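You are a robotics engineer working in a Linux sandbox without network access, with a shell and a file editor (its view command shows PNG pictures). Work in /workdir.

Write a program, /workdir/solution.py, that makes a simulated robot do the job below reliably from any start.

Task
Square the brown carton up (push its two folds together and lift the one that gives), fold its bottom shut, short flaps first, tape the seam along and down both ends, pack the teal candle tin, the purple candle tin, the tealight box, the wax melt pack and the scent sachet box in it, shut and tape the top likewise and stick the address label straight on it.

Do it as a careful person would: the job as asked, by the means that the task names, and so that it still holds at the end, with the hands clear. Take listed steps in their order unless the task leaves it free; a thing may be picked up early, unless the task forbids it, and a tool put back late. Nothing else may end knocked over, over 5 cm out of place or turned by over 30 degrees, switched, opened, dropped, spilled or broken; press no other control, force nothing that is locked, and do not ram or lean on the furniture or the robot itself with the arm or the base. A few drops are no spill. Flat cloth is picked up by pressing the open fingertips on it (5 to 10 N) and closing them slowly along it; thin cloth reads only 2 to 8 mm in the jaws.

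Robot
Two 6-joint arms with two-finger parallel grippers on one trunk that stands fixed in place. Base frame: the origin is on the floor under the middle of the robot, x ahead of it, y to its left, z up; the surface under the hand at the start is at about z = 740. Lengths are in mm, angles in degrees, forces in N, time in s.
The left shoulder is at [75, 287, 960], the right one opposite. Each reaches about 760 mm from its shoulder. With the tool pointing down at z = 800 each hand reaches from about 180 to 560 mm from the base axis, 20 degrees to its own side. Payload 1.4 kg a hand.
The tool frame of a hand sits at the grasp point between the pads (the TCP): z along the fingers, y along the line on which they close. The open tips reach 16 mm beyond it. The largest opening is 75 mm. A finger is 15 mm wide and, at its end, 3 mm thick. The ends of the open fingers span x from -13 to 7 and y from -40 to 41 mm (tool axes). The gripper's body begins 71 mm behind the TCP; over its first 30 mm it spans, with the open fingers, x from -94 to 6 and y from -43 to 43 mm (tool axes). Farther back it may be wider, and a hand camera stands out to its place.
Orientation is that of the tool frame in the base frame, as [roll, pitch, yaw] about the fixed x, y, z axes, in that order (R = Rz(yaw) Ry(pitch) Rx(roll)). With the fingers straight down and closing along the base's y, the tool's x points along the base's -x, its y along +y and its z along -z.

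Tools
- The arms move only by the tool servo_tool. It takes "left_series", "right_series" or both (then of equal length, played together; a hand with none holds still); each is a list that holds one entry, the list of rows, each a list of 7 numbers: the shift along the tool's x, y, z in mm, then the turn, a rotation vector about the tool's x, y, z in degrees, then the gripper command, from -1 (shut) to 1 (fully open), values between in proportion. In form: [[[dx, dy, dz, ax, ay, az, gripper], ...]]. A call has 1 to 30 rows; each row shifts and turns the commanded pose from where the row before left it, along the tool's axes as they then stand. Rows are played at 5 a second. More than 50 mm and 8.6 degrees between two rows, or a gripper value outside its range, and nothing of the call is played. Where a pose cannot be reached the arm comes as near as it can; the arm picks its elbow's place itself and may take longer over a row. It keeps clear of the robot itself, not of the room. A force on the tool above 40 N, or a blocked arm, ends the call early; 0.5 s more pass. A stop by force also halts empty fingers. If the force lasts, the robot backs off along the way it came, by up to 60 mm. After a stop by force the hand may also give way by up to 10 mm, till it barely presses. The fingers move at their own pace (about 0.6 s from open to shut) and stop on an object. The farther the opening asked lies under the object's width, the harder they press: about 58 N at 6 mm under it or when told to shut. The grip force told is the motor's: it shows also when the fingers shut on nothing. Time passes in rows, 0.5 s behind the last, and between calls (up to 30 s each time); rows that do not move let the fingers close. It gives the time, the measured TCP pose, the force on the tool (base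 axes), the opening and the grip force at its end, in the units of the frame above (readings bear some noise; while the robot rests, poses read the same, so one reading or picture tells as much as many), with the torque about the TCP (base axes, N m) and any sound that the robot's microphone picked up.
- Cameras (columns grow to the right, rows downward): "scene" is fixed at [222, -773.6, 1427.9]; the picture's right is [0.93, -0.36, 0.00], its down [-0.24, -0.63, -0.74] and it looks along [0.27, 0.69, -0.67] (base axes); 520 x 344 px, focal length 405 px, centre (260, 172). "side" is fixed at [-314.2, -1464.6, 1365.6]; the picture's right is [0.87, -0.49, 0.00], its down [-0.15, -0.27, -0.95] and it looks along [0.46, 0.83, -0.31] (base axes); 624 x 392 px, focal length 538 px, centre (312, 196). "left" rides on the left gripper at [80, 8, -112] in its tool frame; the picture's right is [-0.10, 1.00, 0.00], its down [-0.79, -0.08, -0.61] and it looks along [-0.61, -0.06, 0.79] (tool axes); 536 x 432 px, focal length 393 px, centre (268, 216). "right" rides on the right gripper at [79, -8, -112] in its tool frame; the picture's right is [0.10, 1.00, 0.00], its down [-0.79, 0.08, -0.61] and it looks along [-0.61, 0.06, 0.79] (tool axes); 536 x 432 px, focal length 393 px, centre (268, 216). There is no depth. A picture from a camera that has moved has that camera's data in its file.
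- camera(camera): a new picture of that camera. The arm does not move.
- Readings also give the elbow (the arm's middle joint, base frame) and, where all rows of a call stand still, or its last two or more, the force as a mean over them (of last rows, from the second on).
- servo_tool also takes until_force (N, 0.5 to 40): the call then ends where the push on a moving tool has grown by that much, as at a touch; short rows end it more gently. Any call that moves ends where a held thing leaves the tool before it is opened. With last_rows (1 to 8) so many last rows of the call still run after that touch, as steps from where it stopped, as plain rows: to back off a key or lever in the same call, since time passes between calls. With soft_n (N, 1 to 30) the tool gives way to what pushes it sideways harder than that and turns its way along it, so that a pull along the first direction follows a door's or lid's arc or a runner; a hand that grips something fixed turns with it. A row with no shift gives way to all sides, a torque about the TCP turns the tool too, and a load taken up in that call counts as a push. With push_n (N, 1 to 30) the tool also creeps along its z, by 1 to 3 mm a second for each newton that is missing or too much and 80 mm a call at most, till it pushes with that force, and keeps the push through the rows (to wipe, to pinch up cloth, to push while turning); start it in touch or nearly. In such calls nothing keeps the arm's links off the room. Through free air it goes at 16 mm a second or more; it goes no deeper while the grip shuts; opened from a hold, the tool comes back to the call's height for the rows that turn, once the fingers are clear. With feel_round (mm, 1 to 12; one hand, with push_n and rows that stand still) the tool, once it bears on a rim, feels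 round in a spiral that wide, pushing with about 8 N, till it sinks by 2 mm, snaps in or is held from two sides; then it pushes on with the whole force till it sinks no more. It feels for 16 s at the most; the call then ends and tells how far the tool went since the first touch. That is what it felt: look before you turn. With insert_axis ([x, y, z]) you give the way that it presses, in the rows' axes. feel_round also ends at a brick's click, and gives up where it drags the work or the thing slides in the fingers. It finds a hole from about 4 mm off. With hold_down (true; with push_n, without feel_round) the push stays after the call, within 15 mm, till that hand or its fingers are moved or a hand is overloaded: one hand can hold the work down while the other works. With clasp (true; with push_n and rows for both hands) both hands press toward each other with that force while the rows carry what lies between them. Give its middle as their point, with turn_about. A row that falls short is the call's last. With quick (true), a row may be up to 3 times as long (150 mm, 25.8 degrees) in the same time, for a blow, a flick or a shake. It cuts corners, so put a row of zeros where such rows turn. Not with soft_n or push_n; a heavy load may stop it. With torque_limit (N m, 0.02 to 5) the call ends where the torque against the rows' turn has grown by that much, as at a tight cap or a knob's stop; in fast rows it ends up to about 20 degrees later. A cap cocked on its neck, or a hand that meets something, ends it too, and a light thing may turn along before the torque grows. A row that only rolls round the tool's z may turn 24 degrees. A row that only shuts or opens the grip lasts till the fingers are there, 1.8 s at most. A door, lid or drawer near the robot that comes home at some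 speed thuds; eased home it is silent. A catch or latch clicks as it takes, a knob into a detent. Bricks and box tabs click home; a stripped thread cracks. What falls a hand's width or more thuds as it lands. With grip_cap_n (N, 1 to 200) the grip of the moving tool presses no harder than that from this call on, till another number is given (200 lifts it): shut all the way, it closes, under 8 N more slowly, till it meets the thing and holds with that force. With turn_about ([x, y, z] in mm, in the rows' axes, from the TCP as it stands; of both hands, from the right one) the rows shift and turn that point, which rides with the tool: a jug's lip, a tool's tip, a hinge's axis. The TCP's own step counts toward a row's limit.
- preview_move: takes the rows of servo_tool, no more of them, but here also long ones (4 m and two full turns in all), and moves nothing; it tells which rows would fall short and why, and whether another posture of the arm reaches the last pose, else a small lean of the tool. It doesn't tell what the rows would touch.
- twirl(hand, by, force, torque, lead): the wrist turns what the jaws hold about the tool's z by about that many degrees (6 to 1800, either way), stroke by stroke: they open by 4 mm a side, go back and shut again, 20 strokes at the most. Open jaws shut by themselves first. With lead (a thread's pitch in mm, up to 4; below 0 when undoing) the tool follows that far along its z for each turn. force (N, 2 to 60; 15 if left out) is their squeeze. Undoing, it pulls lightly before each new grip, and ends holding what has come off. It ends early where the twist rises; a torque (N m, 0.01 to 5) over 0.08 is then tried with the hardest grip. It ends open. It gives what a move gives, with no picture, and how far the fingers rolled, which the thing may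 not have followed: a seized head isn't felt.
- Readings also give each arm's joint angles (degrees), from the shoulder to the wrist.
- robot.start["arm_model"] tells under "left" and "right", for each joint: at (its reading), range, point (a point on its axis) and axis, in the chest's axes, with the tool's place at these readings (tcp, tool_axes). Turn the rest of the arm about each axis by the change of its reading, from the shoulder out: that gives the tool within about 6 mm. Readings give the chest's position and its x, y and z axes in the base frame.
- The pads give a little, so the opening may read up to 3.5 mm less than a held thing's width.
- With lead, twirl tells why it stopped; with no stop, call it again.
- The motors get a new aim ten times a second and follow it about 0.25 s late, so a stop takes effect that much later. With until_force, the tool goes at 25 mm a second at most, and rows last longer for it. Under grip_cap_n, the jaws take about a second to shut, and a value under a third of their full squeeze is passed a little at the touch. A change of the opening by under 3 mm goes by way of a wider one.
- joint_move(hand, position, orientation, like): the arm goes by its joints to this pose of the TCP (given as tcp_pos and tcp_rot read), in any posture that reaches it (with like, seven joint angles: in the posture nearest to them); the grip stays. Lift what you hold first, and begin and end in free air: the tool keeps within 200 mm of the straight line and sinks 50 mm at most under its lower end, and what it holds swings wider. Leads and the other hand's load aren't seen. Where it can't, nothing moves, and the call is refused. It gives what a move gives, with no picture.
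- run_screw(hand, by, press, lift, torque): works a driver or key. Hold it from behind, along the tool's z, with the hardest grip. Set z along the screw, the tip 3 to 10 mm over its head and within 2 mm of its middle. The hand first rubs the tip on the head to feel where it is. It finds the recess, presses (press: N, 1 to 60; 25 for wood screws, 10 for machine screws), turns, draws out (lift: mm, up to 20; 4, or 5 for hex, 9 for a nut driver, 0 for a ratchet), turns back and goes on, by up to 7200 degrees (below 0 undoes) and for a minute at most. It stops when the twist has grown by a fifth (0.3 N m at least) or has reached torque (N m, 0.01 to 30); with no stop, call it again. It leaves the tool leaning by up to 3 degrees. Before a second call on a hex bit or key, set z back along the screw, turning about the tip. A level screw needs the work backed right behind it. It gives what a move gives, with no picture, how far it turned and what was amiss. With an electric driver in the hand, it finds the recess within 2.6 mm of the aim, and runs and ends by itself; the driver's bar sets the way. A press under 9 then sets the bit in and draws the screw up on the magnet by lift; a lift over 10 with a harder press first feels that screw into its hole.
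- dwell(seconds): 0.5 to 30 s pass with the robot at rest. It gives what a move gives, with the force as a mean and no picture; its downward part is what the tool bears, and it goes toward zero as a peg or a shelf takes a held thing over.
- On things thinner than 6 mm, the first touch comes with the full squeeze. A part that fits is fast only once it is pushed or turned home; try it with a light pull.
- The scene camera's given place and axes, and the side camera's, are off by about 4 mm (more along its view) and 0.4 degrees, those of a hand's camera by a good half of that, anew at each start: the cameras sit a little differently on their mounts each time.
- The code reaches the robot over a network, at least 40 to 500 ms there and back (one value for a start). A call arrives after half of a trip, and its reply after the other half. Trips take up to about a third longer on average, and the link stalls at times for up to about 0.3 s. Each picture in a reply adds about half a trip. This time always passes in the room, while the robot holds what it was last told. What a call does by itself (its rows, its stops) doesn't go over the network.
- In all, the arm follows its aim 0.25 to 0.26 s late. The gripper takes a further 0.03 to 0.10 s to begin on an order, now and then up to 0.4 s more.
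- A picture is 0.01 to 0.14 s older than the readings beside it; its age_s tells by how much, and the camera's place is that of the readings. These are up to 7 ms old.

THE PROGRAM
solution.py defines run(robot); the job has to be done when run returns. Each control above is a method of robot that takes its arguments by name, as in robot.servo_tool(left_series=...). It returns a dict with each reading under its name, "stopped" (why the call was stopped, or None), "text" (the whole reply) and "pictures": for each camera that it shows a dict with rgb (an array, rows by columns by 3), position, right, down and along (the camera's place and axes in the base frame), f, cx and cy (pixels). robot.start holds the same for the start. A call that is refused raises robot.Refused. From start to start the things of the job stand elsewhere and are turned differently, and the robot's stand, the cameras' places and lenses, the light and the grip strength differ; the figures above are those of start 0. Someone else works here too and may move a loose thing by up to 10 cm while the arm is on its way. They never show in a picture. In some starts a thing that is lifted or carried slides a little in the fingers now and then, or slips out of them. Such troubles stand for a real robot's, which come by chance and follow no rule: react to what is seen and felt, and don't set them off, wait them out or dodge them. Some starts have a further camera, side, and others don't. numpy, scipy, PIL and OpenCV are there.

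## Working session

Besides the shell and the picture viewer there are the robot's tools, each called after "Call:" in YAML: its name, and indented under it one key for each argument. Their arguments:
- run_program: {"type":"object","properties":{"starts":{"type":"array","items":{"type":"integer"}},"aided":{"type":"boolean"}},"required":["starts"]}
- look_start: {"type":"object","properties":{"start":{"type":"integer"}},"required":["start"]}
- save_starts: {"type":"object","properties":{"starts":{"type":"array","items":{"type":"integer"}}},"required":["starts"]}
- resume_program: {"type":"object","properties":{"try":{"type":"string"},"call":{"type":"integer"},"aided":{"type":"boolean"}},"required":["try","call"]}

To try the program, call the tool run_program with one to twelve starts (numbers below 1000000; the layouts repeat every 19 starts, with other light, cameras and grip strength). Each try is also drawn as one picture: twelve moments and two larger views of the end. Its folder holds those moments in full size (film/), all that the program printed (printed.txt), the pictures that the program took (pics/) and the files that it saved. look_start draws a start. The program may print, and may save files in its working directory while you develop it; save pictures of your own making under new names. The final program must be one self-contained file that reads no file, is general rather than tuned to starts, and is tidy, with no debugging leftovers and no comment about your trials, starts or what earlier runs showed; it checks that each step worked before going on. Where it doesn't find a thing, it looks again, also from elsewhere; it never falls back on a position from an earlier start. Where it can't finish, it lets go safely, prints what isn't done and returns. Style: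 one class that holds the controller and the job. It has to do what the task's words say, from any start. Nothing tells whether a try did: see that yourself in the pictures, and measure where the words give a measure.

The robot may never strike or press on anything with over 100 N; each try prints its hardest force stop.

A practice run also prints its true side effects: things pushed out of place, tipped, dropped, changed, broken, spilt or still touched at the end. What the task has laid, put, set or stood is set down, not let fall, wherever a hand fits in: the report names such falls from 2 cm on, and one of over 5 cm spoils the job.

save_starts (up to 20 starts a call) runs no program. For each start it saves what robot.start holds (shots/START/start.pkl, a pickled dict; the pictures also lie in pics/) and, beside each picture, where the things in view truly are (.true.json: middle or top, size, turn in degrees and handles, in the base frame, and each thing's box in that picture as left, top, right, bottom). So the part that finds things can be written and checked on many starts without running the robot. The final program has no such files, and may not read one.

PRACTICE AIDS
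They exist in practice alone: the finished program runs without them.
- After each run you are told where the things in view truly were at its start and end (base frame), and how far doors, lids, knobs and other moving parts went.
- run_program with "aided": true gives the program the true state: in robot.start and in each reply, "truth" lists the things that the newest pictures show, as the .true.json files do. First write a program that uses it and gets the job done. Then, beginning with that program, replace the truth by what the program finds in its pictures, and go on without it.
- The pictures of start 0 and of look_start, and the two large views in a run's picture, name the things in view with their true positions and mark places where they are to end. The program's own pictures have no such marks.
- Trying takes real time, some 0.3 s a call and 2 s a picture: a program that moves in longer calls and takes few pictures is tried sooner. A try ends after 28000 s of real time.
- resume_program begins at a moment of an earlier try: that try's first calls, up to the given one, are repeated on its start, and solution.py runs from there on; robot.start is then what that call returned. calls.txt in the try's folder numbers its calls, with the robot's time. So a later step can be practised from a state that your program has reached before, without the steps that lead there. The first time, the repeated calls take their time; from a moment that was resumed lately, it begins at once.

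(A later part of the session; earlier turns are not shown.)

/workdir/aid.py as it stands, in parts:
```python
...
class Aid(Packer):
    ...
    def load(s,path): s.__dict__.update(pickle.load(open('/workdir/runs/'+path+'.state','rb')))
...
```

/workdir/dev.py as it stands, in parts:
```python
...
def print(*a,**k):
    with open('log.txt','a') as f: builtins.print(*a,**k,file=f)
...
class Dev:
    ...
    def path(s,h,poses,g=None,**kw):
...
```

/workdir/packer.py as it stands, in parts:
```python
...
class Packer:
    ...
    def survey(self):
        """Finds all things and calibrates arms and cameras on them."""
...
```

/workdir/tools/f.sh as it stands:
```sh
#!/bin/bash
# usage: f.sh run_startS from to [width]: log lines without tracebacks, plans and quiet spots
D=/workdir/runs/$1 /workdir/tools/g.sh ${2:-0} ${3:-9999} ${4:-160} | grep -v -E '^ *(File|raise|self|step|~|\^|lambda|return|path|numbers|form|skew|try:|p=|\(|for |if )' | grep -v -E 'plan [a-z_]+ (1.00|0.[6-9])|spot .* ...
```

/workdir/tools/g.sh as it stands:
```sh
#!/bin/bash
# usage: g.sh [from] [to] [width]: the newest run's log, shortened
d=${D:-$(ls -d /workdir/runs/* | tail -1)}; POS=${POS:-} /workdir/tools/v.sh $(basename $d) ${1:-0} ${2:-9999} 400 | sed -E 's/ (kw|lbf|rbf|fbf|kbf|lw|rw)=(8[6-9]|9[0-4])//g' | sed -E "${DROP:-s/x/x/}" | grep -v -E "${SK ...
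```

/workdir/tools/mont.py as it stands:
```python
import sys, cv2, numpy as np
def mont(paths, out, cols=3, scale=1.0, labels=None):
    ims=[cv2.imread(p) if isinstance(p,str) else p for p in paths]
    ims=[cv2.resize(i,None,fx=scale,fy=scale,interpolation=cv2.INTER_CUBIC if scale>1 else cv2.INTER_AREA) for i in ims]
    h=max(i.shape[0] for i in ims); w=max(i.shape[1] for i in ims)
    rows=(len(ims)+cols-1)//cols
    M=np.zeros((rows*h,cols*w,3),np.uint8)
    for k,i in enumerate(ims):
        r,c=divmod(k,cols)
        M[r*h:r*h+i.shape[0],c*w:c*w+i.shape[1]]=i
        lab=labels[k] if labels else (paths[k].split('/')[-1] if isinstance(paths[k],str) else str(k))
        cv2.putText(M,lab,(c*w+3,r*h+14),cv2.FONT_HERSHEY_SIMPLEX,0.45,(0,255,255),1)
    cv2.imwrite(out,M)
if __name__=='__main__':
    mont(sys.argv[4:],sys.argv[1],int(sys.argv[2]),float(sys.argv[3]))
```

```bash
cd /workdir; cat src/e_square.py
```

```text
    # Making the carton up

    def free_places(self, name, needs, places, dislike=0):
        """These places, those in front that are near the first and keep some points on the table and clear of things."""
        spots = within(places.T[..., None], *needs)
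        room = clearance(spots, 0, self.obstacles('table', name, *GOODS))
        overhang = self.front - np.where(needs[2] < 20, spots[..., 0], 999).min(1)
        cost = np.linalg.norm((places - places[0]) * (1, 1, 3), axis=1) + dislike
        return places[(cost + 12 * np.maximum(25 - room, 0) + 4 * np.maximum(overhang, 0)).argsort()]

    def lay_out(self):
        """Chooses the places for the work, for its end and for squaring the carton, and the zone that they take up."""
        turning = np.hstack([area((-80, 80), (-50, 50), 10), area((-100, 100), (-75, 140), 25),
                             area((-150, 150), (-100, 60), 40)])
        taping = np.hstack([turning, area((-220, -110), (-32, 32), 50), area((110, 200), (-32, 32), 40)])
        out = np.clip(self.front - 310, 0, 50)
        places = grid((400 + out, -160 + out, 0), [(390, 450), (-230, -110), (-1, 1)])
        places[:, 2] += -56 + 0.06 * (places[:, 0] - 400) + 0.1 * np.minimum(places[:, 1] + 170, 0)
        self.work = self.free_places(CARTON, taping, places)[0]
        self.final = self.free_places(CARTON, taping, grid((435, -200, -64), [(425, 450), (-235, -175), (-67, -62)]))[0]
        gun = area((-170, 165), (-70, 65), 25)
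        self.ready = self.free_places(GUN, gun, grid((max(400, self.front + 70), -600, 34),
                                                     [(350, 430), (-640, -570), (28, 40)]))[0]
        hands = area((-325, 280), (-40, 95), 20)
        self.flat = self.flat_place(hands)
        swept = [within(self.work, *turning), within(self.flat, *hands), within(self.places[GUN], *gun),
                 within(self.ready, *gun), within(self.work, *area((-30, 150), (140, 260), 0))]
        swept += [within(place, *area((-181, 181), (-125, 125), 0)) for place in self.between(self.flat, (0, 0.5, 1)).T]
        self.zone = cKDTree(np.vstack(swept)[:, :2])

    def flat_place(self, hands):
        """A place at which the hands have room to square the carton, with few of the goods at the points they pass."""
        places = grid((max(self.front + 100, 375), -215, -88), [(285, 435), (-320, -200), (-98, -78)], 6)
        spots = within(places.T[..., None], *hands)
        dislike = 70 * cramped(places.T) + 70 * sum(clearance(spots, 0, self.blocks[name]) < 15 for name in GOODS)
        places = self.free_places(CARTON, area((-181, 181), (-60, 125), 10), places, dislike)
        stances = np.array([(yaw, pitch) * 2 for yaw in (-8, 0, 8) for pitch in (0, 12, 25)]).T[..., None]
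        marks = [self.rate(self.opening(place)[0](*stances), self.obstacles('table', CARTON, *GOODS),
                           self.blocks['table'], 0).min(0).max() for place in places]
        return places[np.minimum(marks, 0.7).argmax()]

    def reshape(self, form, skew=0):
        """Takes note of the carton's form."""
        self.form, self.top, self.skew = form, form[1], skew
        self.shapes[CARTON] = 'brown', [carton(*form, skew)]
        self.note(CARTON, self.places[CARTON])

    def on_carton(self, along, across, height):
        """A point given along the seam, across it and above the carton's upper creases."""
        return within(self.places[CARTON], along, across, self.top + height)

    def inspect(self, *forms):
        """Finds the squared carton and by how much it is off square. Tells which of these forms it has."""
        last = self.places[CARTON]
        self.blocks[CARTON] = [block(within(last, 0, 0, 0), rz(last[2]), (130, 130, 255))]
        for hand in HANDS:
            self.park(hand)
        scene = self.look('scene')
        for hand, stance in (('left', (-20, 35, 0)), ('right', (0, 30, 0)), ('left', (20, 20, 0))):
            views = [scene, self.peek(hand, within(last, 0, 0, 110), 500, stance)]
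            self.park(hand)
            finds = []
            for form in forms:
                def shape(numbers):
                    return placed([carton(*form, numbers[3])], numbers)

                found = consensus([scene], 'brown', [carton(*form, 0)], self.behind)
                for guess in [last] + [place for _, place in found[:1]]:
                    guess = vec(*guess, 0)
                    for numbers in (fit(views, 'brown', shape, guess, (50, 30, 10, 4)),
                                    fit(views, 'brown', shape, fit([scene], 'brown', shape, guess), (15, 8, 4))):
                        finds.append((match(views, 'brown', shape(numbers))[0], form, numbers))
            agreed, form, (x, y, yaw, skew) = max(finds, key=lambda find: find[0])
            self.log('inspect', form, vec(x, y, yaw, skew).round(1), np.round([find[0] for find in finds], 2))
            for view in views: cv2.imwrite(f's{view.call:03d}_{view.name}.jpg', __import__('aid').draw(view, [shape((x, y, yaw, skew))]))
            if agreed > 0.55:
                self.places[CARTON] = vec(x, y, last[2] + wrap(yaw - last[2], 180))
                self.reshape(form, skew)
                return form
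        raise Failed('the carton does not have the form that it should have')

    def stand_up(self, before, after):
        """Takes the lying carton by its upper near flap and stands it at the place of work, that end up."""
        tilts = vec(0, 0, 0, 10, 20, 32, 44, 56, 68, 80, 90, 90, 90)
        turns = tilts + vec(18, 18, 18, 8, 0, 0, 1, 2, 3, 3, 3, 3, 3)
        lifts = vec(-15, -15, 0, 0, 6, *[14] * 6, 3, 3)
        backs = vec(70, *[0] * 11, 75)
        shares = np.clip((tilts - 20) / 60, 0, 1)

        def frames():
            first, last = (vec(*within(place, 0, across, 0)[:2], place[2])
                           for place, across in ((self.places[CARTON], before[0] / 2), (self.work, -HALF_WIDE)))
            edges = first[:, None] + np.outer(last - first, shares)
            return within(edges, 0, 0, lifts), rz(edges[2]), rz(edges[2]) @ rx(-tilts)

        def make(along, pitch):
            edge, level, tilted = frames()
            flap = level @ rx(90 - turns)
            rot = flap @ tool(0, pitch)
            pinch = edge + tilted @ vec(151 * sin(self.skew), -after[1], 151 * cos(self.skew)) + 52 * flap[..., 2]
            pinch = pinch + along[..., None] * level[..., 0]
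            return {'left': (pinch - backs[:, None] * rot[..., 2], rot)}

        def touched():
            edge, _, tilted = frames()
            return [block(edge + tilted @ vec(0, 15 - before[0] / 2, 76), tilted, (107, before[0] / 2 - 15, 76))]

        path = spelled(make, self.approach(CARTON, make, [(-55, -10, 30), (10, 35, 55)],
                                           lambda: self.obstacles(CARTON), touched, OPEN))['left']
        self.settle('left', path[0])
        self.move('left', *path[1:3], step=15)
        self.set_grip('left', 0, rest=2, grip_cap_n=200)
        self.log('pinched', self.width('left'))
        if self.width('left') > 1:
            self.move('left', *path[3:11], step=20)
            self.settle('left', path[10])
            self.log('up')
            self.move('left', path[11], step=5)
            self.log('down')
            self.note(CARTON, self.work)
        self.set_grip('left', 50)
        self.shift('left', -75 * self.aim['left'][1][:, 2], step=20)

    def true_up(self, skew):
        """Turns the standing carton's right end by its flap till the walls stay square. The left hand backs it."""
        farthest = -64 if skew > 0 else 2
        skews = np.concatenate([[skew], np.linspace(skew, farthest, 7), [farthest / 2, 0, 0]])
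        heights, gaps = vec(102, 42, *[44] * 7, 42, 102), vec(35, 10, 6, 4, 2, 0, -2, -2, 2, 6, 35)
        front = -HALF_WIDE * cos(skews)

        def places():
            yaws = self.places[CARTON][2] + 0.5 * np.minimum(skews, 0) * (skew > 0)
            return *within((*self.on_carton(-30, front[0], 0)[:2], yaws), 30, -front, 0).T[:2], yaws

        def make(aside, pitch, *stance):
            ends = places()[2] + 90 - skews
            pinch = within(places(), HALF_LONG, 0, self.top + heights) + aside[..., None] * rz(ends)[..., 0]
            return {'left': at_tip(within(places(), -30, front - gaps, self.top - 10), tool(*stance)),
                    'right': (pinch, tool(ends, pitch))}

        def touched():
            return [block(within(places(), 0, front, 126), rz(places()[2]), (170, 2, 126))]

        ranges = [(-30, 0, 10), (-10, 35, 50), (-100, -45, 40), (5, 30, 65), (-10, 35, 70)]
        paths = spelled(make, self.approach(CARTON, make, ranges, lambda: self.obstacles(CARTON), touched, 0))
        self.set_grip('right', 56)
        self.play({hand: path[1:2] for hand, path in paths.items()}, step=15)
        self.set_grip('right', 0, rest=2, grip_cap_n=200)
        self.log('pinched', self.width('right'))
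        self.play({hand: path[2:8] for hand, path in paths.items()}, step=15)
        self.log('bent')
        self.wait(2)
        self.play({hand: path[8:10] for hand, path in paths.items()}, step=15)
        self.log('back')
        self.set_grip('right', 56)
        self.play({hand: path[10:] for hand, path in paths.items()}, step=20)

    def feel_level(self, poses):
        """Lowers hands to these poses and on till they touch. Returns how much higher that is."""
        self.play({hand: [shifted(pose, 9 * UP)] for hand, pose in poses.items()}, step=15)
        met = self.feel(dict.fromkeys(poses, -3 * UP), 9, 2)
        return {hand: (met[hand] - tip_of(pose))[2] if met else 0.0 for hand, pose in poses.items()}

    def slide(self, name, make, ranges, width, press):
        """Presses fingertips on a thing and draws it along. The paths begin and end over it."""
        paths = spelled(make, self.approach(name, make, ranges, lambda: self.obstacles('table', name), lambda: [], width))
        levels = self.feel_level({hand: path[1] for hand, path in paths.items()})
        self.follow({hand: [shifted(pose, levels[hand] * UP) for pose in path[2:-1]] for hand, path in paths.items()},
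                    8, press)
        self.log('dragged', len(paths))
        self.play({hand: [shifted(self.pose(hand), 3 * UP), shifted(self.pose(hand), 15 * UP), path[-1]]
                   for hand, path in paths.items()}, step=15)

    def draw_in(self, hand, name):
        """Draws a thing that lies too far out to be taken toward a hand's shoulder, as far as there is room."""
        def top():
            part = placed(self.shapes[name][1], self.places[name])[0]
            return vec(*part.mean(0)[:2], part[:, 2].max())

        toward = heading(top() - vec(60, 300 * SIDE[hand], 0))
        ways = -80 * rz(toward + vec(0, 15, -15, 30, -30, 45, -45, 60, -60))[..., 0]
        passed = (top() * (1, 1, 0) + (TABLE + 15) * UP) + ways[:, None] * vec(0.4, 0.7, 1)[:, None]
        room = clearance(passed, self.radius(name), self.obstacles('table', name))
        way = ways[np.minimum(room, 10).argmax()]

        def make(yaw, pitch):
            tips = top() + np.outer(vec(0, 0, 0, 0.3, 0.65, 1, 1), way) + np.outer(vec(60, 0, 0, 0, 0, 0, 60), UP)
            return {hand: at_tip(tips, tool(yaw + np.zeros(7), pitch))}

        self.slide(name, make, [(toward - 30, toward, toward + 30), (10, 35, 80)], 16, 8)
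        self.note(name, self.places[name] + vec(*way[:2], 0))
        if not self.spot(name, [self.look(hand)]):
            self.seek(name)

    def between(self, goal, shares):
        """The x, y and yaw of places on the carton's way to a goal."""
        return self.places[CARTON][:, None] + np.outer(goal - self.places[CARTON], shares)

    def drag(self, goal):
        """Presses fingertips on the flat carton and draws it to a place. Near there, both hands turn it."""
        way = goal - self.places[CARTON]
        shares, heights = vec(0, 0, 0, 0.15, 0.4, 0.7, 1, 1, 1), vec(70, *[9] * 7, 70)
        if abs(way[2]) > 3 and np.linalg.norm(way[:2]) < 70:
            ranges = {'left': [(-160, -120, -90), (-45, 0, 45), (-110, -55, -20), (5, 30, 60)],
                      'right': [(60, 110, 160), (-45, 0, 45), (-50, 0, 90), (-10, 10, 50)]}
        else:
            ranges = {'right': [(-110, 0, 110), (-70, 0, 70), (-90, 0, 90), (-10, 10, 40)]}

        def make(*numbers):
            places = self.between(goal, shares)
            return {hand: at_tip(within(places, *numbers[4 * k:4 * k + 2], heights),
                                 tool(places[2] - goal[2] + numbers[4 * k + 2], numbers[4 * k + 3]))
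                    for k, hand in enumerate(ranges)}

        self.slide(CARTON, make, sum(ranges.values(), []), OPEN if len(ranges) == 1 else 0, 12 / len(ranges))
        self.note(CARTON, goal)

    def shove(self, goal, clasp, spans=(0, 0)):
        """Clasps the squared carton at its ends and takes it to a place.

        clasp is a point on the ends: across the carton and over the table. With spans, which tell how far it
        spans across before and after, it is tipped over its far edge on the way.
        """
        angles = vec(0, 0, 0, 15, 30, 45, 57, 68, 79, 90, 90, 90)
        shares = np.minimum(angles / (0.7 * heading(vec(clasp[1], spans[0] / 2 - clasp[0])) if spans[0] else 79), 1)
        out = HALF_LONG + vec(40, 20, *[3] * 8, 30, 45)
        rise = vec(70, 0, 0, 0, 0, 0, -1, -2, -3, -3, 0, 60) if spans[0] else vec(70, 0, 0, *[4] * 6, 1, 1, 60)
        angles *= spans[0] > 0

        def make(*stances):
            places = self.between(goal, shares)
            near = clasp[0] - spans[0] / 2
            across = near * cos(angles) + clasp[1] * sin(angles) + spans[0] / 2 - shares * sum(spans) / 2
            height = clasp[1] * cos(angles) - near * sin(angles) + rise + 1.5
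            return {hand: at_tip(within(places, -SIDE[hand] * out, across + 5 * (angles == 90), height),
                                 rz(places[2] + 90) @ rx(-SIDE[hand] * stances[3 * k])
                                 @ tool(*stances[3 * k + 1:3 * k + 3])) for k, hand in enumerate(HANDS)}

        def touched():
            places, height = self.between(goal, shares), self.shapes[CARTON][1][0][:, 2].max() + spans[0] / 2
            return [block(within(places, 0, 0, 0), rz(places[2]), (HALF_LONG, 150, height)), *self.blocks['table']]

        paths = spelled(make, self.approach(CARTON, make, [(30, 38, 65), (-30, 0, 30), (-20, 0, 35)] * 2,
                                            lambda: self.obstacles('table', CARTON), touched, 0))
        along = rz(self.between(goal, shares)[2])[..., 0]
        self.play({hand: paths[hand][1:2] for hand in HANDS}, step=15)
        met = self.feel({hand: 5 * SIDE[hand] * along[0] for hand in HANDS}, 8, 3.5)
        if not met:
            self.play({hand: paths[hand][1::-1] for hand in HANDS}, step=15)
            return
        offsets = {hand: (met[hand] - tip_of(paths[hand][2])) @ along[0] for hand in HANDS}
        self.log('met', __import__('dev').f1(offsets.values()))
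        spare = (offsets['right'] - offsets['left']) / 2
        aims = {}
        for hand in HANDS:
            shifts = offsets[hand] * (1 - shares) - SIDE[hand] * spare * shares
            paths[hand] = [shifted(pose, shift * way) for pose, shift, way in zip(paths[hand], shifts, along)]
            aims[hand] = [pushing(hand, pose, SIDE[hand] * 5.0 * way + 0.4 * UP)
                          for pose, way in zip(paths[hand], along)]
        if self.play({hand: aims[hand][2:10] for hand in HANDS}, step=12):
            self.play({hand: [shifted(self.pose(hand), -SIDE[hand] * 35 * along[0] + height * UP) for height in (0, 60)]
                       for hand in HANDS}, step=15)
            return
        self.log('shoved', round(self.span() - 2 * HALF_LONG, 1))
        self.play({hand: paths[hand][9:] for hand in HANDS}, step=15)
        self.log('released')
        self.note(CARTON, goal)

    def span(self):
        return np.linalg.norm(self.tip('left') - self.tip('right'))

    def squeeze(self, left, right, force, down=6.0):
        """Pushes the fingertips toward each other from these poses, the left ones also down on the table."""
        line = tip_of(right) - tip_of(left)
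        line *= force / np.linalg.norm(line)
        return self.play({'left': [pushing('left', left, line - down * UP)],
                          'right': [pushing('right', right, -line)]}, step=12)

    def opening(self, place=None, ends=(0, 0)):
        """The maker of the paths that square the carton, and its ranges. ends tells how far its folds are off."""
        rolls = {'left': np.interp(OPENING, (45, 100, 112), (-38, -45, -58)),
                 'right': np.interp(OPENING, (15, 50, 80, 100, 112), (33, 5, 0, -15, -35))}
        rolls['left'][12:] = -30
        rolls['right'][12:] = -35
        beyond = np.interp(OPENING, (15, 50, 80, 100, 105), (0, 7, 7, 14, 20))
        beyond[12:] = 15
        left = np.array([[-196, 70], [-196, 2]] + [[-186, 3]] * 10 + [[-300, 90]] * 7)
        right = np.stack([29 + 150 * cos(OPENING), 7 + 150 * sin(OPENING)], -1)
        right[:2] = (198, 70), (198, 2)

        def make(*stances):
            flat = self.places[CARTON] if place is None else place
            paths = {}
            for k, (hand, tips) in enumerate((('left', left), ('right', right))):
                rot = rz(flat[2] + 90) @ rx(rolls[hand]) @ tool(*stances[2 * k:2 * k + 2])
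                tips = within(flat, tips[:, 0] + ends[k], 0, tips[:, 1])
                paths[hand] = at_tip(tips + (hand == 'right') * beyond[:, None] * rot[..., 2], rot)
            return paths

        return make, [(-12, 0, 12), (-5, 0, 30)] * 2

    def prise(self, stop, fold, hardest, paths):
        """Squeezes the flat carton between these poses, lifts its right fold and leads that up along the paths.

        Tells whether the carton opened, or None if a fingertip slid off its fold.
        """
        along = rz(self.places[CARTON][2])[:, 0]

        def radius():
            return np.linalg.norm(self.tip('right') - self.tip('left') - 2 * HALF_LONG * along)

        self.move('left', pushing('left', stop, -3 * UP))
        self.settle('right', shifted(fold, 7 * along))
        self.move('right', shifted(fold, -2 * along))
        self.squeeze(stop, fold, 4)
        seated = radius()
        lifted = shifted(fold, 25 * UP)
        rows = [(stop, fold, 7), *((stop, lifted, force) for force in (*range(7, hardest + 1, 3), 12)),
                *zip(paths['left'][2:5], paths['right'][2:5], (13, 11.5, 9))]
        for row in rows:
            self.squeeze(*row)
            if radius() < seated - 24:
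                return None
        self.log('prised', round(radius() - seated), round(self.span() - seated - 2 * HALF_LONG))
        if self.span() < seated + 2 * HALF_LONG - 17:
            return True
        self.squeeze(stop, lifted, 6)
        self.squeeze(stop, fold, 3)
        self.play({'left': [shifted(stop, -3 * along)], 'right': [shifted(fold, 7 * along)]}, step=12)
        return False

    def square(self):
        """Pushes the flat carton's folds together, lifts the right one and leads it over till the walls stay square.

        The fingertips meet the folds with their edges, which lets the folds turn. The right fold gives most easily
        when it is met just under its top. Returns whether the carton opened.
        """
        make, ranges = self.opening()
        numbers = self.approach(CARTON, make, ranges, lambda: self.obstacles('table', CARTON),
                                lambda: self.blocks['table'], 0)
        paths = spelled(make, numbers)
        place = self.places[CARTON]
        along = rz(place[2])[:, 0]
        levels = self.feel_level({hand: paths[hand][1] for hand in HANDS})
        self.log('levels', __import__('dev').f1(levels.values()))
        stop, fold = (shifted(paths[hand][1], levels[hand] * UP) for hand in HANDS)
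        self.move('left', pushing('left', stop, -3 * UP))
        self.move('right', shifted(fold, 9 * UP), shifted(fold, 3.5 * UP))
        met = self.feel({'right': -5 * along}, 12, 5)
        opened = None
        if met:
            ends = (self.tip('left') - within(place, -184, 0, 0)) @ along, (met['right'] - within(place, 184, 0, 0)) @ along
            fold = shifted(fold, (met['right'] - tip_of(fold)) @ along * along)
            paths = spelled(self.opening(place, ends)[0], numbers)
            for height, hardest in ((self.seat, 22), (self.seat + 1.3, 25), (self.seat - 1.3, 31)):
                opened = self.prise(stop, shifted(fold, height * UP), hardest, paths)
                self.log('opened', opened, height)
                if opened is not False:
                    break
        if not opened:
            self.seat += -1 if opened is None else 0.7
            self.play({hand: [shifted(self.pose(hand), (10 * -SIDE[hand]) * along + height * UP) for height in (5, 70)]
                       for hand in HANDS}, step=15)
            return False
        for k in range(5, 10):
            self.squeeze(paths['left'][k], paths['right'][k], np.interp(OPENING[k], (45, 70), (9, 5)), 3)
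        for k in (10, 11):
            self.play({'left': [paths['left'][k]], 'right': [pushing('right', paths['right'][k], -2 * along - 2.5 * UP)]},
                      step=12)
        pos, rot = paths['left'][11]
        self.play({'left': [(pos - 52 * along + 15 * UP, rot), paths['left'][12]],
                   'right': [pushing('right', paths['right'][k], -along - 4 * UP) for k in (11, 12)]}, step=20)
        self.move('right', *[pushing('right', pose, -3 * UP) for pose in paths['right'][13:16]], step=10)
        self.log('over')
        self.wait(2)
        self.move('right', *paths['right'][16:], step=12)
        self.shift('right', 40 * UP + 30 * along)
        self.log('squared')
        self.places[CARTON] = vec(*within(place, ends[0] - 60, 0, 0)[:2], place[2])
        self.reshape(TUBE)
        return True
```

```bash
cd /workdir; ls runs/102_start16/pics | sed -n '1,200p' | grep -E '2[3-6][0-9]' | tr '\n' ' '; python3 - <<'E'
import pickle,sys
sys.path.insert(0,'/workdir')
import numpy as np
for s in (0,1,4,5,6,8,11,12,13,14,15,16):
    st=pickle.load(open(f'runs/102_start{s}/survey.state','rb'))
    print(s,'front',st['front'],'ready',st['ready'].round(),'gun',st['places']['tape gun'].round(),'work',st['work'].round(),'flat',st['flat'].round())
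E
python3 tools/mont.py view/a.png 2 1.0 runs/102_start16/v237_right.jpg runs/102_start16/v253_right.jpg runs/102_start16/v257_scene.jpg runs/102_start16/v255_right.jpg
```

```text
230_scene.json 230_scene.png 254_scene.json 254_scene.png 0 front 252.0 ready [ 400. -614.   31.] gun [ 504. -581.   25.] work [ 400. -160.  -56.] flat [ 375. -224.  -94.]
1 front 216.0 ready [ 400. -600.   34.] gun [ 457. -585.    8.] work [ 390. -170.  -56.] flat [ 375. -224.  -86.]
4 front 296.0 ready [ 400. -600.   34.] gun [ 563. -536.   15.] work [ 400. -160.  -56.] flat [ 375. -224.  -86.]
5 front 304.0 ready [ 400. -600.   34.] gun [ 614. -660.    1.] work [ 400. -160.  -56.] flat [ 405. -296.  -90.]
6 front 248.0 ready [ 400. -600.   34.] gun [ 474. -516.   -6.] work [ 400. -160.  -56.] flat [ 375. -215.  -88.]
8 front 252.0 ready [ 400. -600.   34.] gun [ 473. -510.   24.] work [ 400. -160.  -56.] flat [ 405. -200.  -98.]
11 front 208.0 ready [ 400. -600.   34.] gun [ 418. -517.   11.] work [ 400. -160.  -56.] flat [ 345. -200.  -98.]
12 front 244.0 ready [ 400. -600.   34.] gun [ 564. -488.    1.] work [ 400. -160.  -56.] flat [ 375. -272.  -90.]
13 front 244.0 ready [ 400. -605.   31.] gun [ 493. -593.  -16.] work [ 400. -160.  -56.] flat [ 405. -224.  -94.]
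14 front 240.0 ready [ 400. -600.   34.] gun [ 487. -623.   12.] work [ 390. -215.  -60.] flat [ 375. -272.  -90.]
15 front 208.0 ready [ 400. -600.   34.] gun [ 454. -662.    1.] work [ 390. -200.  -59.] flat [ 375. -296.  -98.]
16 front 356.0 ready [ 350. -640.   28.] gun [ 623. -666.  -12.] work [ 446. -114.  -53.] flat [ 435. -215.  -88.]
```

View /workdir/view/a.png

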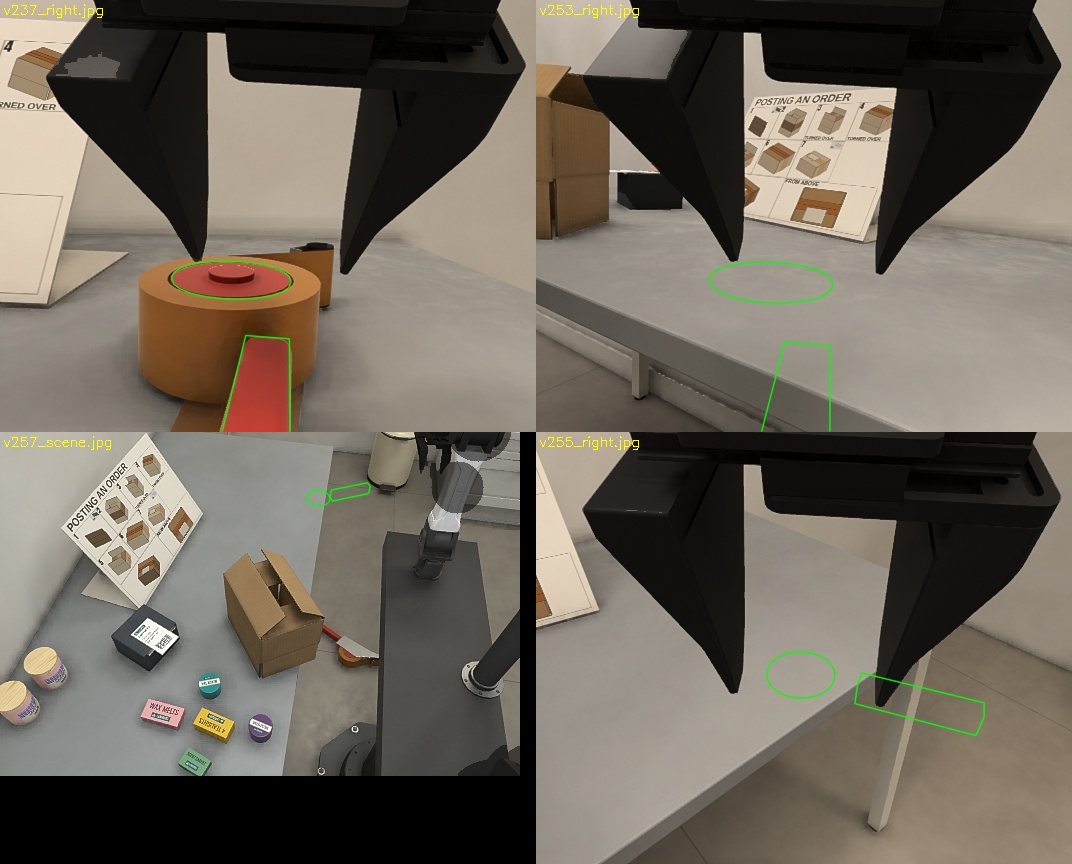

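```bash
cd /workdir; POS='s/x/x/' tools/f.sh 102_start1 173 370 200 | cut -c1-200 | head -60
```

```text
173 spot carton (375 -137 -87) moved (1 12 1) 0.97 0.55 err (8 1 -1)
##### square call 173 t 260.0 wall ser:124/508/146s cam:11/0/7s serF:4/12/8s dwe:1/10/3s cpu 5s
173 plan stand_up -0.19 [-1. 46.] 0.7s
 why left slack 12@8 q[ 57. 40. 53. 39. 99. -17.]; solid 105 table ball -35 moment 1; touched 22 0 ball -41 moment 4; gap -35@8
 !! 178 left row 1 (row 1: the arm would meet the robot's body; short by 3.0 mm and 0.0 degrees) 
 !! 179 left row 1 (row 1: the arm would meet the robot's body; short by 12.0 mm and 0.0 degrees) 
180 pinched 0.0 L(241 -114 905)(-1 -0 2) C(367 -135 742)y-86t0
188 inspect (253, 153, 90) [ 378.8 -140.6 -86. 1.4] [0.2 0.2 0.9 0.9 0.3 0.4] C(367 -135 742)y-86t0
188 plan stand_up -0.15 [-12. 44.] 0.7s
 why left slack 12@8 q[ 57. 40. 52. 41. 100. -17.]; solid 105 table ball -35 moment 1; touched 23 0 ball -41 moment 4; gap 179@5
 !! 192 left row 1 (row 1: the arm would meet the robot's body; short by 3.0 mm and 1.0 degrees) 
 !! 193 left row 1 (row 1: the arm would meet the robot's body; short by 10.0 mm and 0.0 degrees) 
194 pinched 0.4 L(244 -104 903)(-0 0 -0) C(367 -135 742)y-86t0
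202 inspect (253, 153, 90) [ 379.4 -140.2 -85.8 1.5] [0.3 0.2 0.8 0.8 0.3 0.4] C(367 -135 742)y-86t0
202 plan stand_up -0.14 [-13. 44.] 0.7s
 why left slack 12@8 q[ 57. 39. 52. 42. 100. -17.]; solid 105 table ball -35 moment 1; touched 23 0 ball -41 moment 4; gap 180@5
 !! 206 left row 1 (row 1: the arm would meet the robot's body; short by 5.0 mm and 1.0 degrees) 
 !! 207 left row 1 (row 1: the arm would meet the robot's body; short by 14.0 mm and 0.0 degrees) 
 !! 208 left row 1 (row 1: the arm would meet the robot's body; short by 4.0 mm and 0.0 degrees) 
208 pinched 0.1 L(238 -105 905)(1 -0 -0) C(367 -135 742)y-86t0
216 inspect (253, 153, 90) [ 379.5 -139.7 -86. 1.6] [0.2 0.2 0.9 0.9 0.3 0.4] C(367 -135 742)y-86t0
216 plan stand_up -0.14 [-15. 44.] 0.7s
 why left slack 12@8 q[ 57. 39. 52. 42. 100. -17.]; solid 105 table ball -35 moment 1; touched 23 0 ball -41 moment 5; gap 181@5
 !! 221 left row 1 (row 1: the arm would meet the robot's body; short by 13.0 mm and 0.0 degrees) 
222 pinched 0.0 L(243 -99 904)(-0 -1 0) C(367 -135 742)y-86t0
230 inspect (253, 153, 90) [ 378.7 -140.6 -86. 1.7] [0.3 0.2 0.9 0.9 0.3 0.4] C(367 -135 742)y-86t0
230 plan stand_up -0.15 [-13. 44.] 0.7s
 why left slack 12@8 q[ 57. 40. 52. 41. 100. -17.]; solid 105 table ball -35 moment 1; touched 23 0 ball -41 moment 4; gap 179@5
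 !! 237 left row 1 (row 1: the arm would meet the robot's body; short by 13.0 mm and 0.0 degrees) 
 !! 238 left row 1 (row 1: the arm would meet the robot's body; short by 6.0 mm and 0.0 degrees) 
238 pinched 0.1 L(241 -103 904)(-0 -0 0) C(367 -135 742)y-86t0
246 inspect (253, 153, 90) [ 379.2 -140.4 -86. 1.5] [0.2 0.2 0.9 0.9 0.3 0.4] C(367 -135 742)y-86t0
246 plan stand_up -0.14 [-13. 44.] 0.8s
 why left slack 12@8 q[ 57. 39. 52. 42. 100. -17.]; solid 105 table ball -35 moment 1; touched 23 0 ball -41 moment 5; gap 180@5
 !! 251 left row 2 (row 2: the arm would meet the robot's body; short by 14.0 mm and 0.0 degrees) 
252 pinched 0.2 L(248 -109 903)(-0 1 0) C(369 -135 742)y-86t0
260 inspect (253, 153, 90) [ 380.2 -140.4 -86.2 1.8] [0.3 0.2 0.8 0.8 0.3 0.4] C(369 -135 742)y-86t0
260 plan stand_up -0.12 [-19. 43.] 0.8s
 why left slack 12@8 q[ 57. 39. 52. 43. 100. -17.]; solid 105 table ball -35 moment 1; touched 23 0 ball -41 moment 5; gap 182@5
 !! 264 left row 1 (row 1: the arm would meet the robot's body; short by 4.0 mm and 1.0 degrees) 
 !! 265 left row 1 (row 1: the arm would meet the robot's body; short by 16.0 mm and 0.0 degrees) 
266 pinched 0.0 L(239 -99 904)(-0 1 0) C(369 -135 742)y-86t0
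274 inspect (253, 153, 90) [ 379.9 -140.6 -86.1 1.8] [0.3 0.2 0.8 0.8 0.3 0.4] C(369 -135 742)y-86t0
274 trouble Traceback (most recent call last):
packer.Failed: the carton could not be stood up square
 C(369 -135 742)y-86t0
274 plan stand_up -0.13 [-17. 44.] 0.7s
 why left slack 12@8 q[ 57. 39. 52. 42. 100. -17.]; solid 105 table ball -35 moment 1; touched 23 0 ball -41 moment 4; gap 181@5
 !! 278 left row 1 (row 1: the arm would meet the robot's body; short by 7.0 mm and 1.0 degrees) 
 !! 279 left row 1 (row 1: the arm would meet the robot's body; short by 12.0 mm and 0.0 degrees) 
280 pinched 0.2 L(236 -102 905)(0 0 0) C(369 -135 742)y-86t0
289 inspect (253, 153, 90) [ 380.5 -140.5 -86.3 2. ] [0.3 0.2 0.8 0.8 0.3 0.4] C(369 -135 742)y-86t0
289 plan stand_up -0.12 [-20. 43.] 0.8s
 why left slack 12@8 q[ 57. 39. 52. 43. 100. -17.]; solid 105 table ball -35 moment 1; touched 23 0 ball -41 moment 5; gap 183@5
 !! 295 left row 2 (row 2: the arm would meet the robot's body; short by 6.0 mm and 0.0 degrees) 
 !! 296 left row 1 (row 1: the arm would meet the robot's body; short by 3.0 mm and 0.0 degrees) 
296 pinched 2.9 L(257 -109 904)(-0 -0 0) C(371 -134 742)y-86t0 kbf=-7
300 up L(466 -161 1013)(-5 -4 17) C(395 -168 839)y-57t55 kbf=-7 ktf=-4 kw=119 lw=61 rw=61
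301 down L(465 -163 1009)(-6 -2 21) C(395 -168 839)y-57t55 kbf=-5 ktf=-5 kw=119 lw=61 rw=61
 STOP 303 stopped in row 2 (left hand): the held thing left the tool; the commanded pose is now the measured one
```

View /workdir/runs/102_start1/film.png

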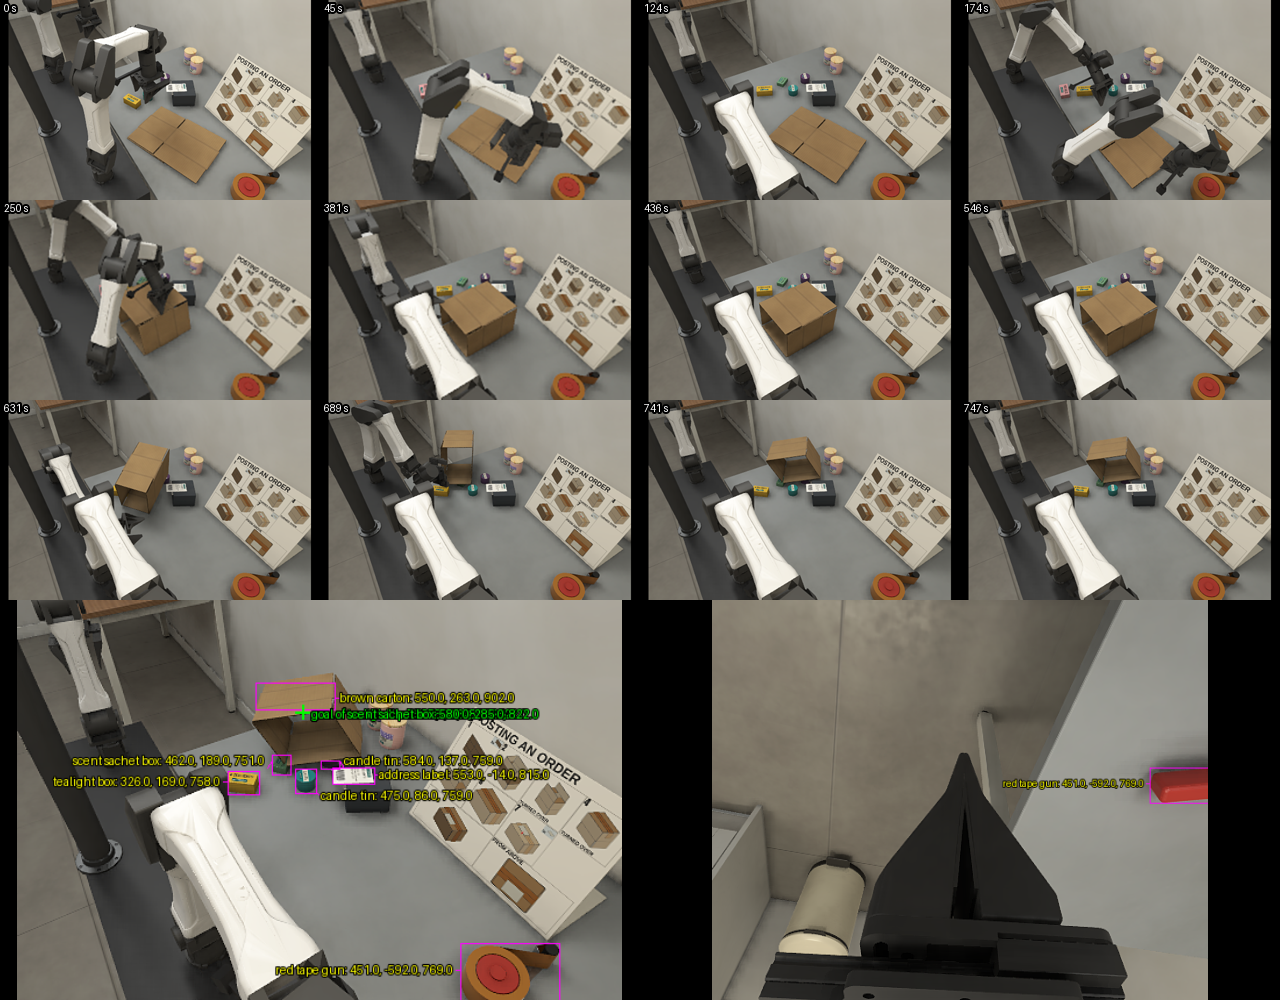

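```bash
cd /workdir; for s in 0 4 5 6 8 11 12 13 14 15 16; do echo "== $s"; grep -A7 'plan stand_up' runs/102_start$s/log.txt | grep -E 'plan stand_up|!!|pinched|inspect| up ' | sed -E 's/ [LR]\([^)]*\)\([^)]*\)//g' | cut -c1-120| head -9; done; sed -n 110,330p src/a_head.py
```

```text
== 0
162 plan stand_up 0.59 [17. 51.] 0.7s
170 pinched 2.5 C(383 -124 743)y-90t2 kbf=-14 kw=93 lw=87 rw=87
174 up C(329 -192 878)y-57t89 kw=94 lw=86 rw=86
183 inspect (153, 177, 0) [ 394.  -151.3  -55.9    5.2] [1.  1.  1.  1.  0.4 0.3] C(325 -185 866)y-57t90
372 plan stand_up 1.00 [-11.  42.] 0.2s
379 pinched 2.6 C(431 -136 896)y-54t179 fbf=90 ftf=-15 lbf=97 lw=87 rw=87
383 up C(457 -108 807)y-57t90 fbf=90 lbf=96 lw=87 rw=87
391 inspect (153, 179, 90) [ 394.3 -150.6  -56.4   -2.4] [0.4 0.6 1.  1.  1.  1. ] C(457 -106 792)y-57t90
== 4
190 plan stand_up 0.45 [18. 50.] 0.7s
198 pinched 2.3 C(377 -146 743)y-84t1 kbf=-14 kw=92 lw=88 rw=88
201 up C(335 -194 883)y-56t90 kw=92 lw=88 rw=88
210 inspect (153, 177, 0) [ 392.9 -156.7  -55.     2. ] [1.  1.  1.  1.  0.4 0.3] C(332 -192 866)y-56t90
455 plan stand_up 1.00 [-11.  38.] 0.3s
463 pinched 2.7 C(439 -129 896)y-56t179 fbf=90 ftf=-14 lbf=100 lw=88 rw=88
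466 up C(463 -106 808)y-56t90 fbf=90 lbf=98 lw=88 rw=88
475 inspect (153, 179, 90) [ 395.1 -156.5  -55.5   -2.1] [0.5 0.5 0.5 0.5 1.  1.  1.  1. ] C(461 -107 792)y-56t90
== 5
194 plan stand_up 0.76 [15. 55.] 0.7s
201 pinched 2.5 C(400 -181 744)y-87t3 kbf=-12 kw=93 lw=87
204 up C(331 -193 875)y-55t89 kw=93 lw=87
212 inspect (153, 177, 0) [ 396.  -159.6  -55.9    2.8] [0.9 0.9 0.9 0.9 0.3 0.4] C(331 -193 866)y-55t90
== 6
115 plan stand_up 0.57 [-1. 46.] 0.7s
122 pinched 2.6 C(381 -133 743)y-87t1 kbf=-14 kw=92 lw=88 rw=88
126 up C(333 -194 880)y-56t90 kw=92 lw=88 rw=88
135 inspect (153, 177, 0) [ 395.3 -158.5  -55.2    0.6] [0.9 0.9 0.9 0.9 0.3 0.3] C(331 -191 866)y-57t90
== 8
165 plan stand_up 0.63 [19. 49.] 0.7s
171 pinched 2.8 C(416 -105 744)y-95t3 kbf=-12 kw=94 lw=86 rw=86
175 up C(332 -197 869)y-56t90 kw=94 lw=86 rw=86
184 inspect (153, 177, 0) [ 396.4 -160.6  -55.3    5.9] [1.  1.  1.  1.  0.4 0.2] C(330 -195 866)y-56t90
== 11
831 plan stand_up 0.18 [-52.  35.] 0.8s
  !! 836 left  row 2 (row 2: the arm would meet the robot's body; short by 10.0 mm and 0.0 degrees) 
837 pinched 2.5 C(354 -150 743)y-95t1 kw=95 lw=85
841 up C(470 -161 866)y-69t90 kw=90 lw=90
== 12
99 plan stand_up 0.89 [-23.  55.] 0.7s
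105 pinched 2.6 kbf=-13 kw=99 lw=81 rw=81
108 up kw=98 lw=82 rw=82
116 inspect (153, 177, 0) [ 398.2 -159.7  -55.2    9.1] [0.9 0.9 0.9 0.9 0.2 0.3] C(331 -192 866)y-56t90
337 plan stand_up 1.00 [-14.  40.] 0.2s
344 pinched 2.7 C(441 -139 896)y-56t179 fbf=90 ftf=-14 lbf=96 lw=89 rw=89
347 up C(466 -119 804)y-57t90 fbf=90 lbf=95 lw=89 rw=89
356 inspect (153, 179, 90) [ 399.6 -161.6  -56.6    0.1] [0.5 0.6 0.5 0.6 0.9 0.9 0.9 0.9] C(466 -121 792)y-57t90
== 13
136 plan stand_up 0.99 [-7. 47.] 0.2s
143 pinched 2.7 C(418 -144 744)y-94t3 kbf=-13 kw=93 lw=87 rw=87
147 up C(340 -199 879)y-55t90 kw=93 lw=87 rw=87
155 inspect (153, 177, 0) [ 397.1 -159.5  -55.7    3.3] [0.9 0.9 0.9 0.9 0.3 0.3] C(339 -197 866)y-55t90
== 14
202 plan stand_up 0.65 [-12.  52.] 0.7s
210 pinched 2.8 C(387 -194 743)y-86t1 kbf=-14 kw=99 lw=81
213 up C(329 -239 879)y-60t89 kw=98 lw=82
222 inspect (153, 177, 0) [ 387.4 -209.9  -59.7    8.3] [0.6 0.9 0.6 0.9 0.2 0.2] C(327 -238 866)y-60t90
446 plan stand_up -2.62 [-8. 48.] 0.6s
446 plan stand_up -2.62 [-8. 48.] 0.6s
446 plan stand_up -2.62 [-8. 48.] 0.5s
== 15
103 plan stand_up 0.56 [-37.  55.] 0.7s
110 pinched 2.5 C(378 -206 743)y-99t2 kbf=-13 kw=93 lw=87 rw=87
114 up C(306 -227 871)y-57t89 kw=93 lw=87 rw=87
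123 inspect (153, 177, 0) [ 377.2 -190.6  -57.5    2.8] [1.  1.  1.  1.  0.3 0.3] C(305 -226 866)y-57t90
== 16
156 plan stand_up 1.00 [-16.  43.] 0.2s
163 pinched 2.5 C(428 -152 743)y-87t1 kbf=-14 kw=91 lw=89 rw=89
166 up C(379 -150 888)y-54t90 kw=91 lw=89 rw=89
175 inspect (153, 177, 0) [ 441.9 -102.1  -54.2    0.5] [0.6 0.9 0.9 0.9 0.2 0.2] C(371 -143 866)y-56t90
    return turn(2, angle)


def vec(*values):
    return np.array(values, float)


def sin(angle):
    return np.sin(np.radians(angle))


def cos(angle):
    return np.cos(np.radians(angle))


def wrap(angle, period=360.0):
    return (angle + period / 2) % period - period / 2


def capped(vector, length):
    return vector * length / max(length, np.linalg.norm(vector))


def points(x, y, z):
    return np.stack(np.broadcast_arrays(x, y, z), -1).astype(float)


def within(place, x, y, z):
    """Points on or over the table, given in the axes of a place: x, y and yaw."""
    return points(place[0] + x * cos(place[2]) - y * sin(place[2]),
                  place[1] + x * sin(place[2]) + y * cos(place[2]), TABLE + z)


def area(xs, ys, z):
    """The x, y and z of points that fill a rectangle."""
    x, y = np.meshgrid(*[np.linspace(*ends, int(np.ptp(ends) / 30) + 2) for ends in (xs, ys)])
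    return np.array([x.ravel(), y.ravel(), np.full(x.size, z)])


def filled(rows, count):
    """Rows of numbers with count steps from each to the next."""
    rows = np.array(rows, float)
    stops = np.linspace(0, len(rows) - 1, (len(rows) - 1) * count + 1)
    return np.array([np.interp(stops, np.arange(len(rows)), column) for column in rows.T]).T


def grid(liked, ranges, count=9):
    """A liked place, followed by places that fill the ranges of x, y and yaw."""
    places = np.array(np.meshgrid(*[np.linspace(*ends, count) for ends in ranges])).reshape(3, -1).T
    return np.vstack([np.clip(liked, *np.transpose(ranges)), places])


def cramped(place):
    """Whether a carton that is squared at this place lies too near the robot to be stood up from there."""
    return place[0] < 360 + 2.5 * (place[2] + 90)


def heading(vector):
    return np.degrees(np.arctan2(vector[..., 1], vector[..., 0]))


def tool(yaw, pitch=0.0, roll=0.0):
    """The tool pointing down; pitch leans the fingers toward the heading yaw, roll to its left."""
    return rz(yaw) @ ry(-np.asarray(pitch, float)) @ rx(roll) @ DOWN


def at_tip(point, rot):
    """The pose that has its fingertips at this point."""
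    return point - TIP * rot[..., 2], rot


def shifted(pose, offset):
    return pose[0] + offset, pose[1]


def spelled(make, numbers):
    """For each hand, the list of poses that a maker of paths gives for these numbers."""
    return {hand: list(zip(pos[0], np.broadcast_to(rot[0], pos[0].shape + (3,))))
            for hand, (pos, rot) in make(*numbers[:, None, None]).items()}


def blend(start, end, share):
    step = Rotation.from_matrix(start[1].T @ end[1]).as_rotvec()
    return start[0] + (end[0] - start[0]) * share, start[1] @ Rotation.from_rotvec(step * share).as_matrix()


def apart(first, second):
    """The distance and the angle between two poses."""
    return (np.linalg.norm(first[0] - second[0]),
            np.degrees(Rotation.from_matrix(first[1].T @ second[1]).magnitude()))


def forward(hand, joints):
    """The tool's pose, and the places of shoulder, elbow, the two wrist joints and the wrist's motor."""
    joints = np.asarray(joints, float)
    side = SIDE[hand]
    rot = rz(-side * joints[..., 0])
    shoulder = vec(60, 300 * side, 960) + rot @ vec(20, 0, 0)
    rot = rot @ ry(joints[..., 1])
    elbow = shoulder + rot @ vec(0, 0, 264)
    rot = rot @ ry(joints[..., 2] - 90)
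    wrist = elbow + rot @ vec(245, 0, 60)
    rot = rot @ ry(joints[..., 3])
    knuckle = wrist + rot @ vec(74, 0, 0)
    motor = knuckle + rot @ vec(0, 0, 60)
    rot = rot @ rz(side * (joints[..., 4] - 90)) @ rx(-side * joints[..., 5])
    return (knuckle + rot @ vec(166.3, 0, -44), rot @ FLANGE), (shoulder, elbow, wrist, knuckle, motor)


def inverse(hand, pose):
    """The joint angles of a pose or of many; nan where the arm is too short."""
    pos, rot = pose
    side = SIDE[hand]
    knuckle = pos - 166.3 * rot[..., 2] - 44 * rot[..., 0] - vec(60, 300 * side, 960)
    swing = heading(knuckle)
    rest = rz(-swing) @ rot @ FLANGE.T
    yaw = np.degrees(np.arcsin(np.clip(rest[..., 1, 0], -1, 1)))
    pitch = wrap(np.degrees(np.arctan2(-rest[..., 2, 0], rest[..., 0, 0])) - 90) + 90
    rest = np.swapaxes(ry(pitch) @ rz(yaw), -1, -2) @ rest
    roll = np.degrees(np.arctan2(rest[..., 2, 1], rest[..., 1, 1]))
    out = np.hypot(knuckle[..., 0], knuckle[..., 1]) - 20 - 74 * cos(pitch)
    rise = knuckle[..., 2] + 74 * sin(pitch)
    forearm = np.hypot(245, 60)
    with np.errstate(invalid='ignore'):
        bend = np.arccos((out ** 2 + rise ** 2 - 264 ** 2 - forearm ** 2) / (2 * 264 * forearm))
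    lift = np.degrees(np.arctan2(out, rise) - np.arctan2(forearm * np.sin(bend), 264 + forearm * np.cos(bend)))
    elbow = np.degrees(bend + np.arctan2(60, 245))
    return np.stack([-side * swing, lift, elbow, pitch - lift - elbow + 90, 90 + side * yaw, -side * roll], -1)


def slack(joints):
    """How far the nearest joint is from its end; a nearly stretched elbow counts by the reach that is left."""
    reach = 250 * (1 - cos((joints[..., 2] - JOINT_LOW[2]) / 2)) - 2
    return np.nan_to_num(np.minimum(np.minimum(joints - JOINT_LOW, JOINT_HIGH - joints).min(-1), reach), nan=-99.0)


def stretch(hand, pose):
    """About how far a pose has the wrist from the shoulder."""
    return np.linalg.norm(pose[0] - pose[1] @ vec(44, 0, 230) - vec(60, 300 * SIDE[hand], 960), axis=-1)


def levers(hand, joints, point):
    """How far a point that rides with the tool moves with each joint, in m / rad."""
    (pos, rot), _ = forward(hand, joints + np.degrees(1e-4) * np.eye(7, 6))
    moved = pos + rot @ (rot[6].T @ (point - pos[6]))
    return (moved[:6] - point) / 0.1


def loaded(hand, pose, *loads):
    """The aim at which the soft arm rests at this pose while it exerts the (point, force) loads."""
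    joints = inverse(hand, pose)
    if slack(joints) < -20:
        return pose
    torque = sum(levers(hand, joints, point) @ force for point, force in loads)
    return forward(hand, np.clip(joints + np.degrees(torque / STIFFNESS), JOINT_LOW + 1, JOINT_HIGH - 1))[0]


def tip_of(pose):
    return pose[0] + TIP * pose[1][..., 2]


def pushing(hand, pose, force):
    """The aim for pushing with the fingertips."""
    return loaded(hand, pose, (tip_of(pose), force))


def hull(hand, joints, width=0.0, held=None):
    """Centres and radii of the balls that fill an arm, its hand and what that holds."""
    (pos, rot), (shoulder, elbow, wrist, knuckle, motor) = forward(hand, joints)
    finger = FINGER + vec(0, width / 2, 0, 0)
    fingers = np.stack([finger, finger * vec(1, -1, 1, 1)], 1).reshape(-1, 4)
    balls = np.vstack(([] if held is None else [held]) + [fingers, PALM])
    centres = pos[..., None, :] + balls[:, :3] @ np.swapaxes(rot, -1, -2)
    links = [motor, (knuckle + wrist) / 2] + [wrist + (elbow - wrist) * k / 5 for k in range(6)]
    links += [(elbow + shoulder) / 2]
    return (np.float32(np.concatenate([centres, np.stack(links, -2)], -2)),
            np.float32(np.concatenate([balls[:, 3], [34, 36, 38, 38, 38, 42, 52, 60, 52]])))


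def block(centre, rot, half):
    """A box that the hands keep clear of; centre and rot may differ from moment to moment."""
    return np.float32(centre)[..., None, :], np.float32(rot), np.float32(half)


def clearance(centres, radii, blocks):
    """The least distance between balls and boxes."""
    least = np.full(centres.shape[:-2], 999.0)
    for centre, rot, half in blocks:
        x, y, z = np.moveaxis(np.abs((centres - centre) @ rot) - half, -1, 0)
        distance = np.sqrt(np.maximum(x, 0) ** 2 + np.maximum(y, 0) ** 2 + np.maximum(z, 0) ** 2)
        distance += np.minimum(np.maximum(np.maximum(x, y), z), 0)
        least = np.minimum(least, (distance - radii).min(-1))
    return least


def spacing(first, second):
    """The least distance between two hulls."""
    (a, ra), (b, rb) = first, second
    square = (a ** 2).sum(-1)[..., None] + (b ** 2).sum(-1)[..., None, :] - 2 * a @ np.swapaxes(b, -1, -2)
    return (np.sqrt(np.maximum(square, 0)) - ra[:, None] - rb).min((-1, -2))


def standing_blocks(place, top, short=0.0, long=0.0):
    """The walls of a standing carton and its upper flaps, which are folded in by these angles."""
    blocks = []
    for side, out, half, angle, drop in ((0, HALF_LONG, HALF_WIDE, short, 4), (90, HALF_WIDE, HALF_LONG, long, 0)):
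        for outward, folded in zip(rz([place[2] + side + 180, place[2] + side]),
                                   angle if isinstance(angle, tuple) else (angle, angle)):
            foot = within(place, 0, 0, 0) + out * outward[:, 0]
            height = top - drop
            flap = outward @ ry(-np.asarray(folded))
            blocks += [block(foot + UP * height / 2, outward, (2, half, height / 2)),
                       block(foot + UP * height + flap[..., 2] * FLAP / 2, flap, (2, half, FLAP / 2))]
    return blocks
```

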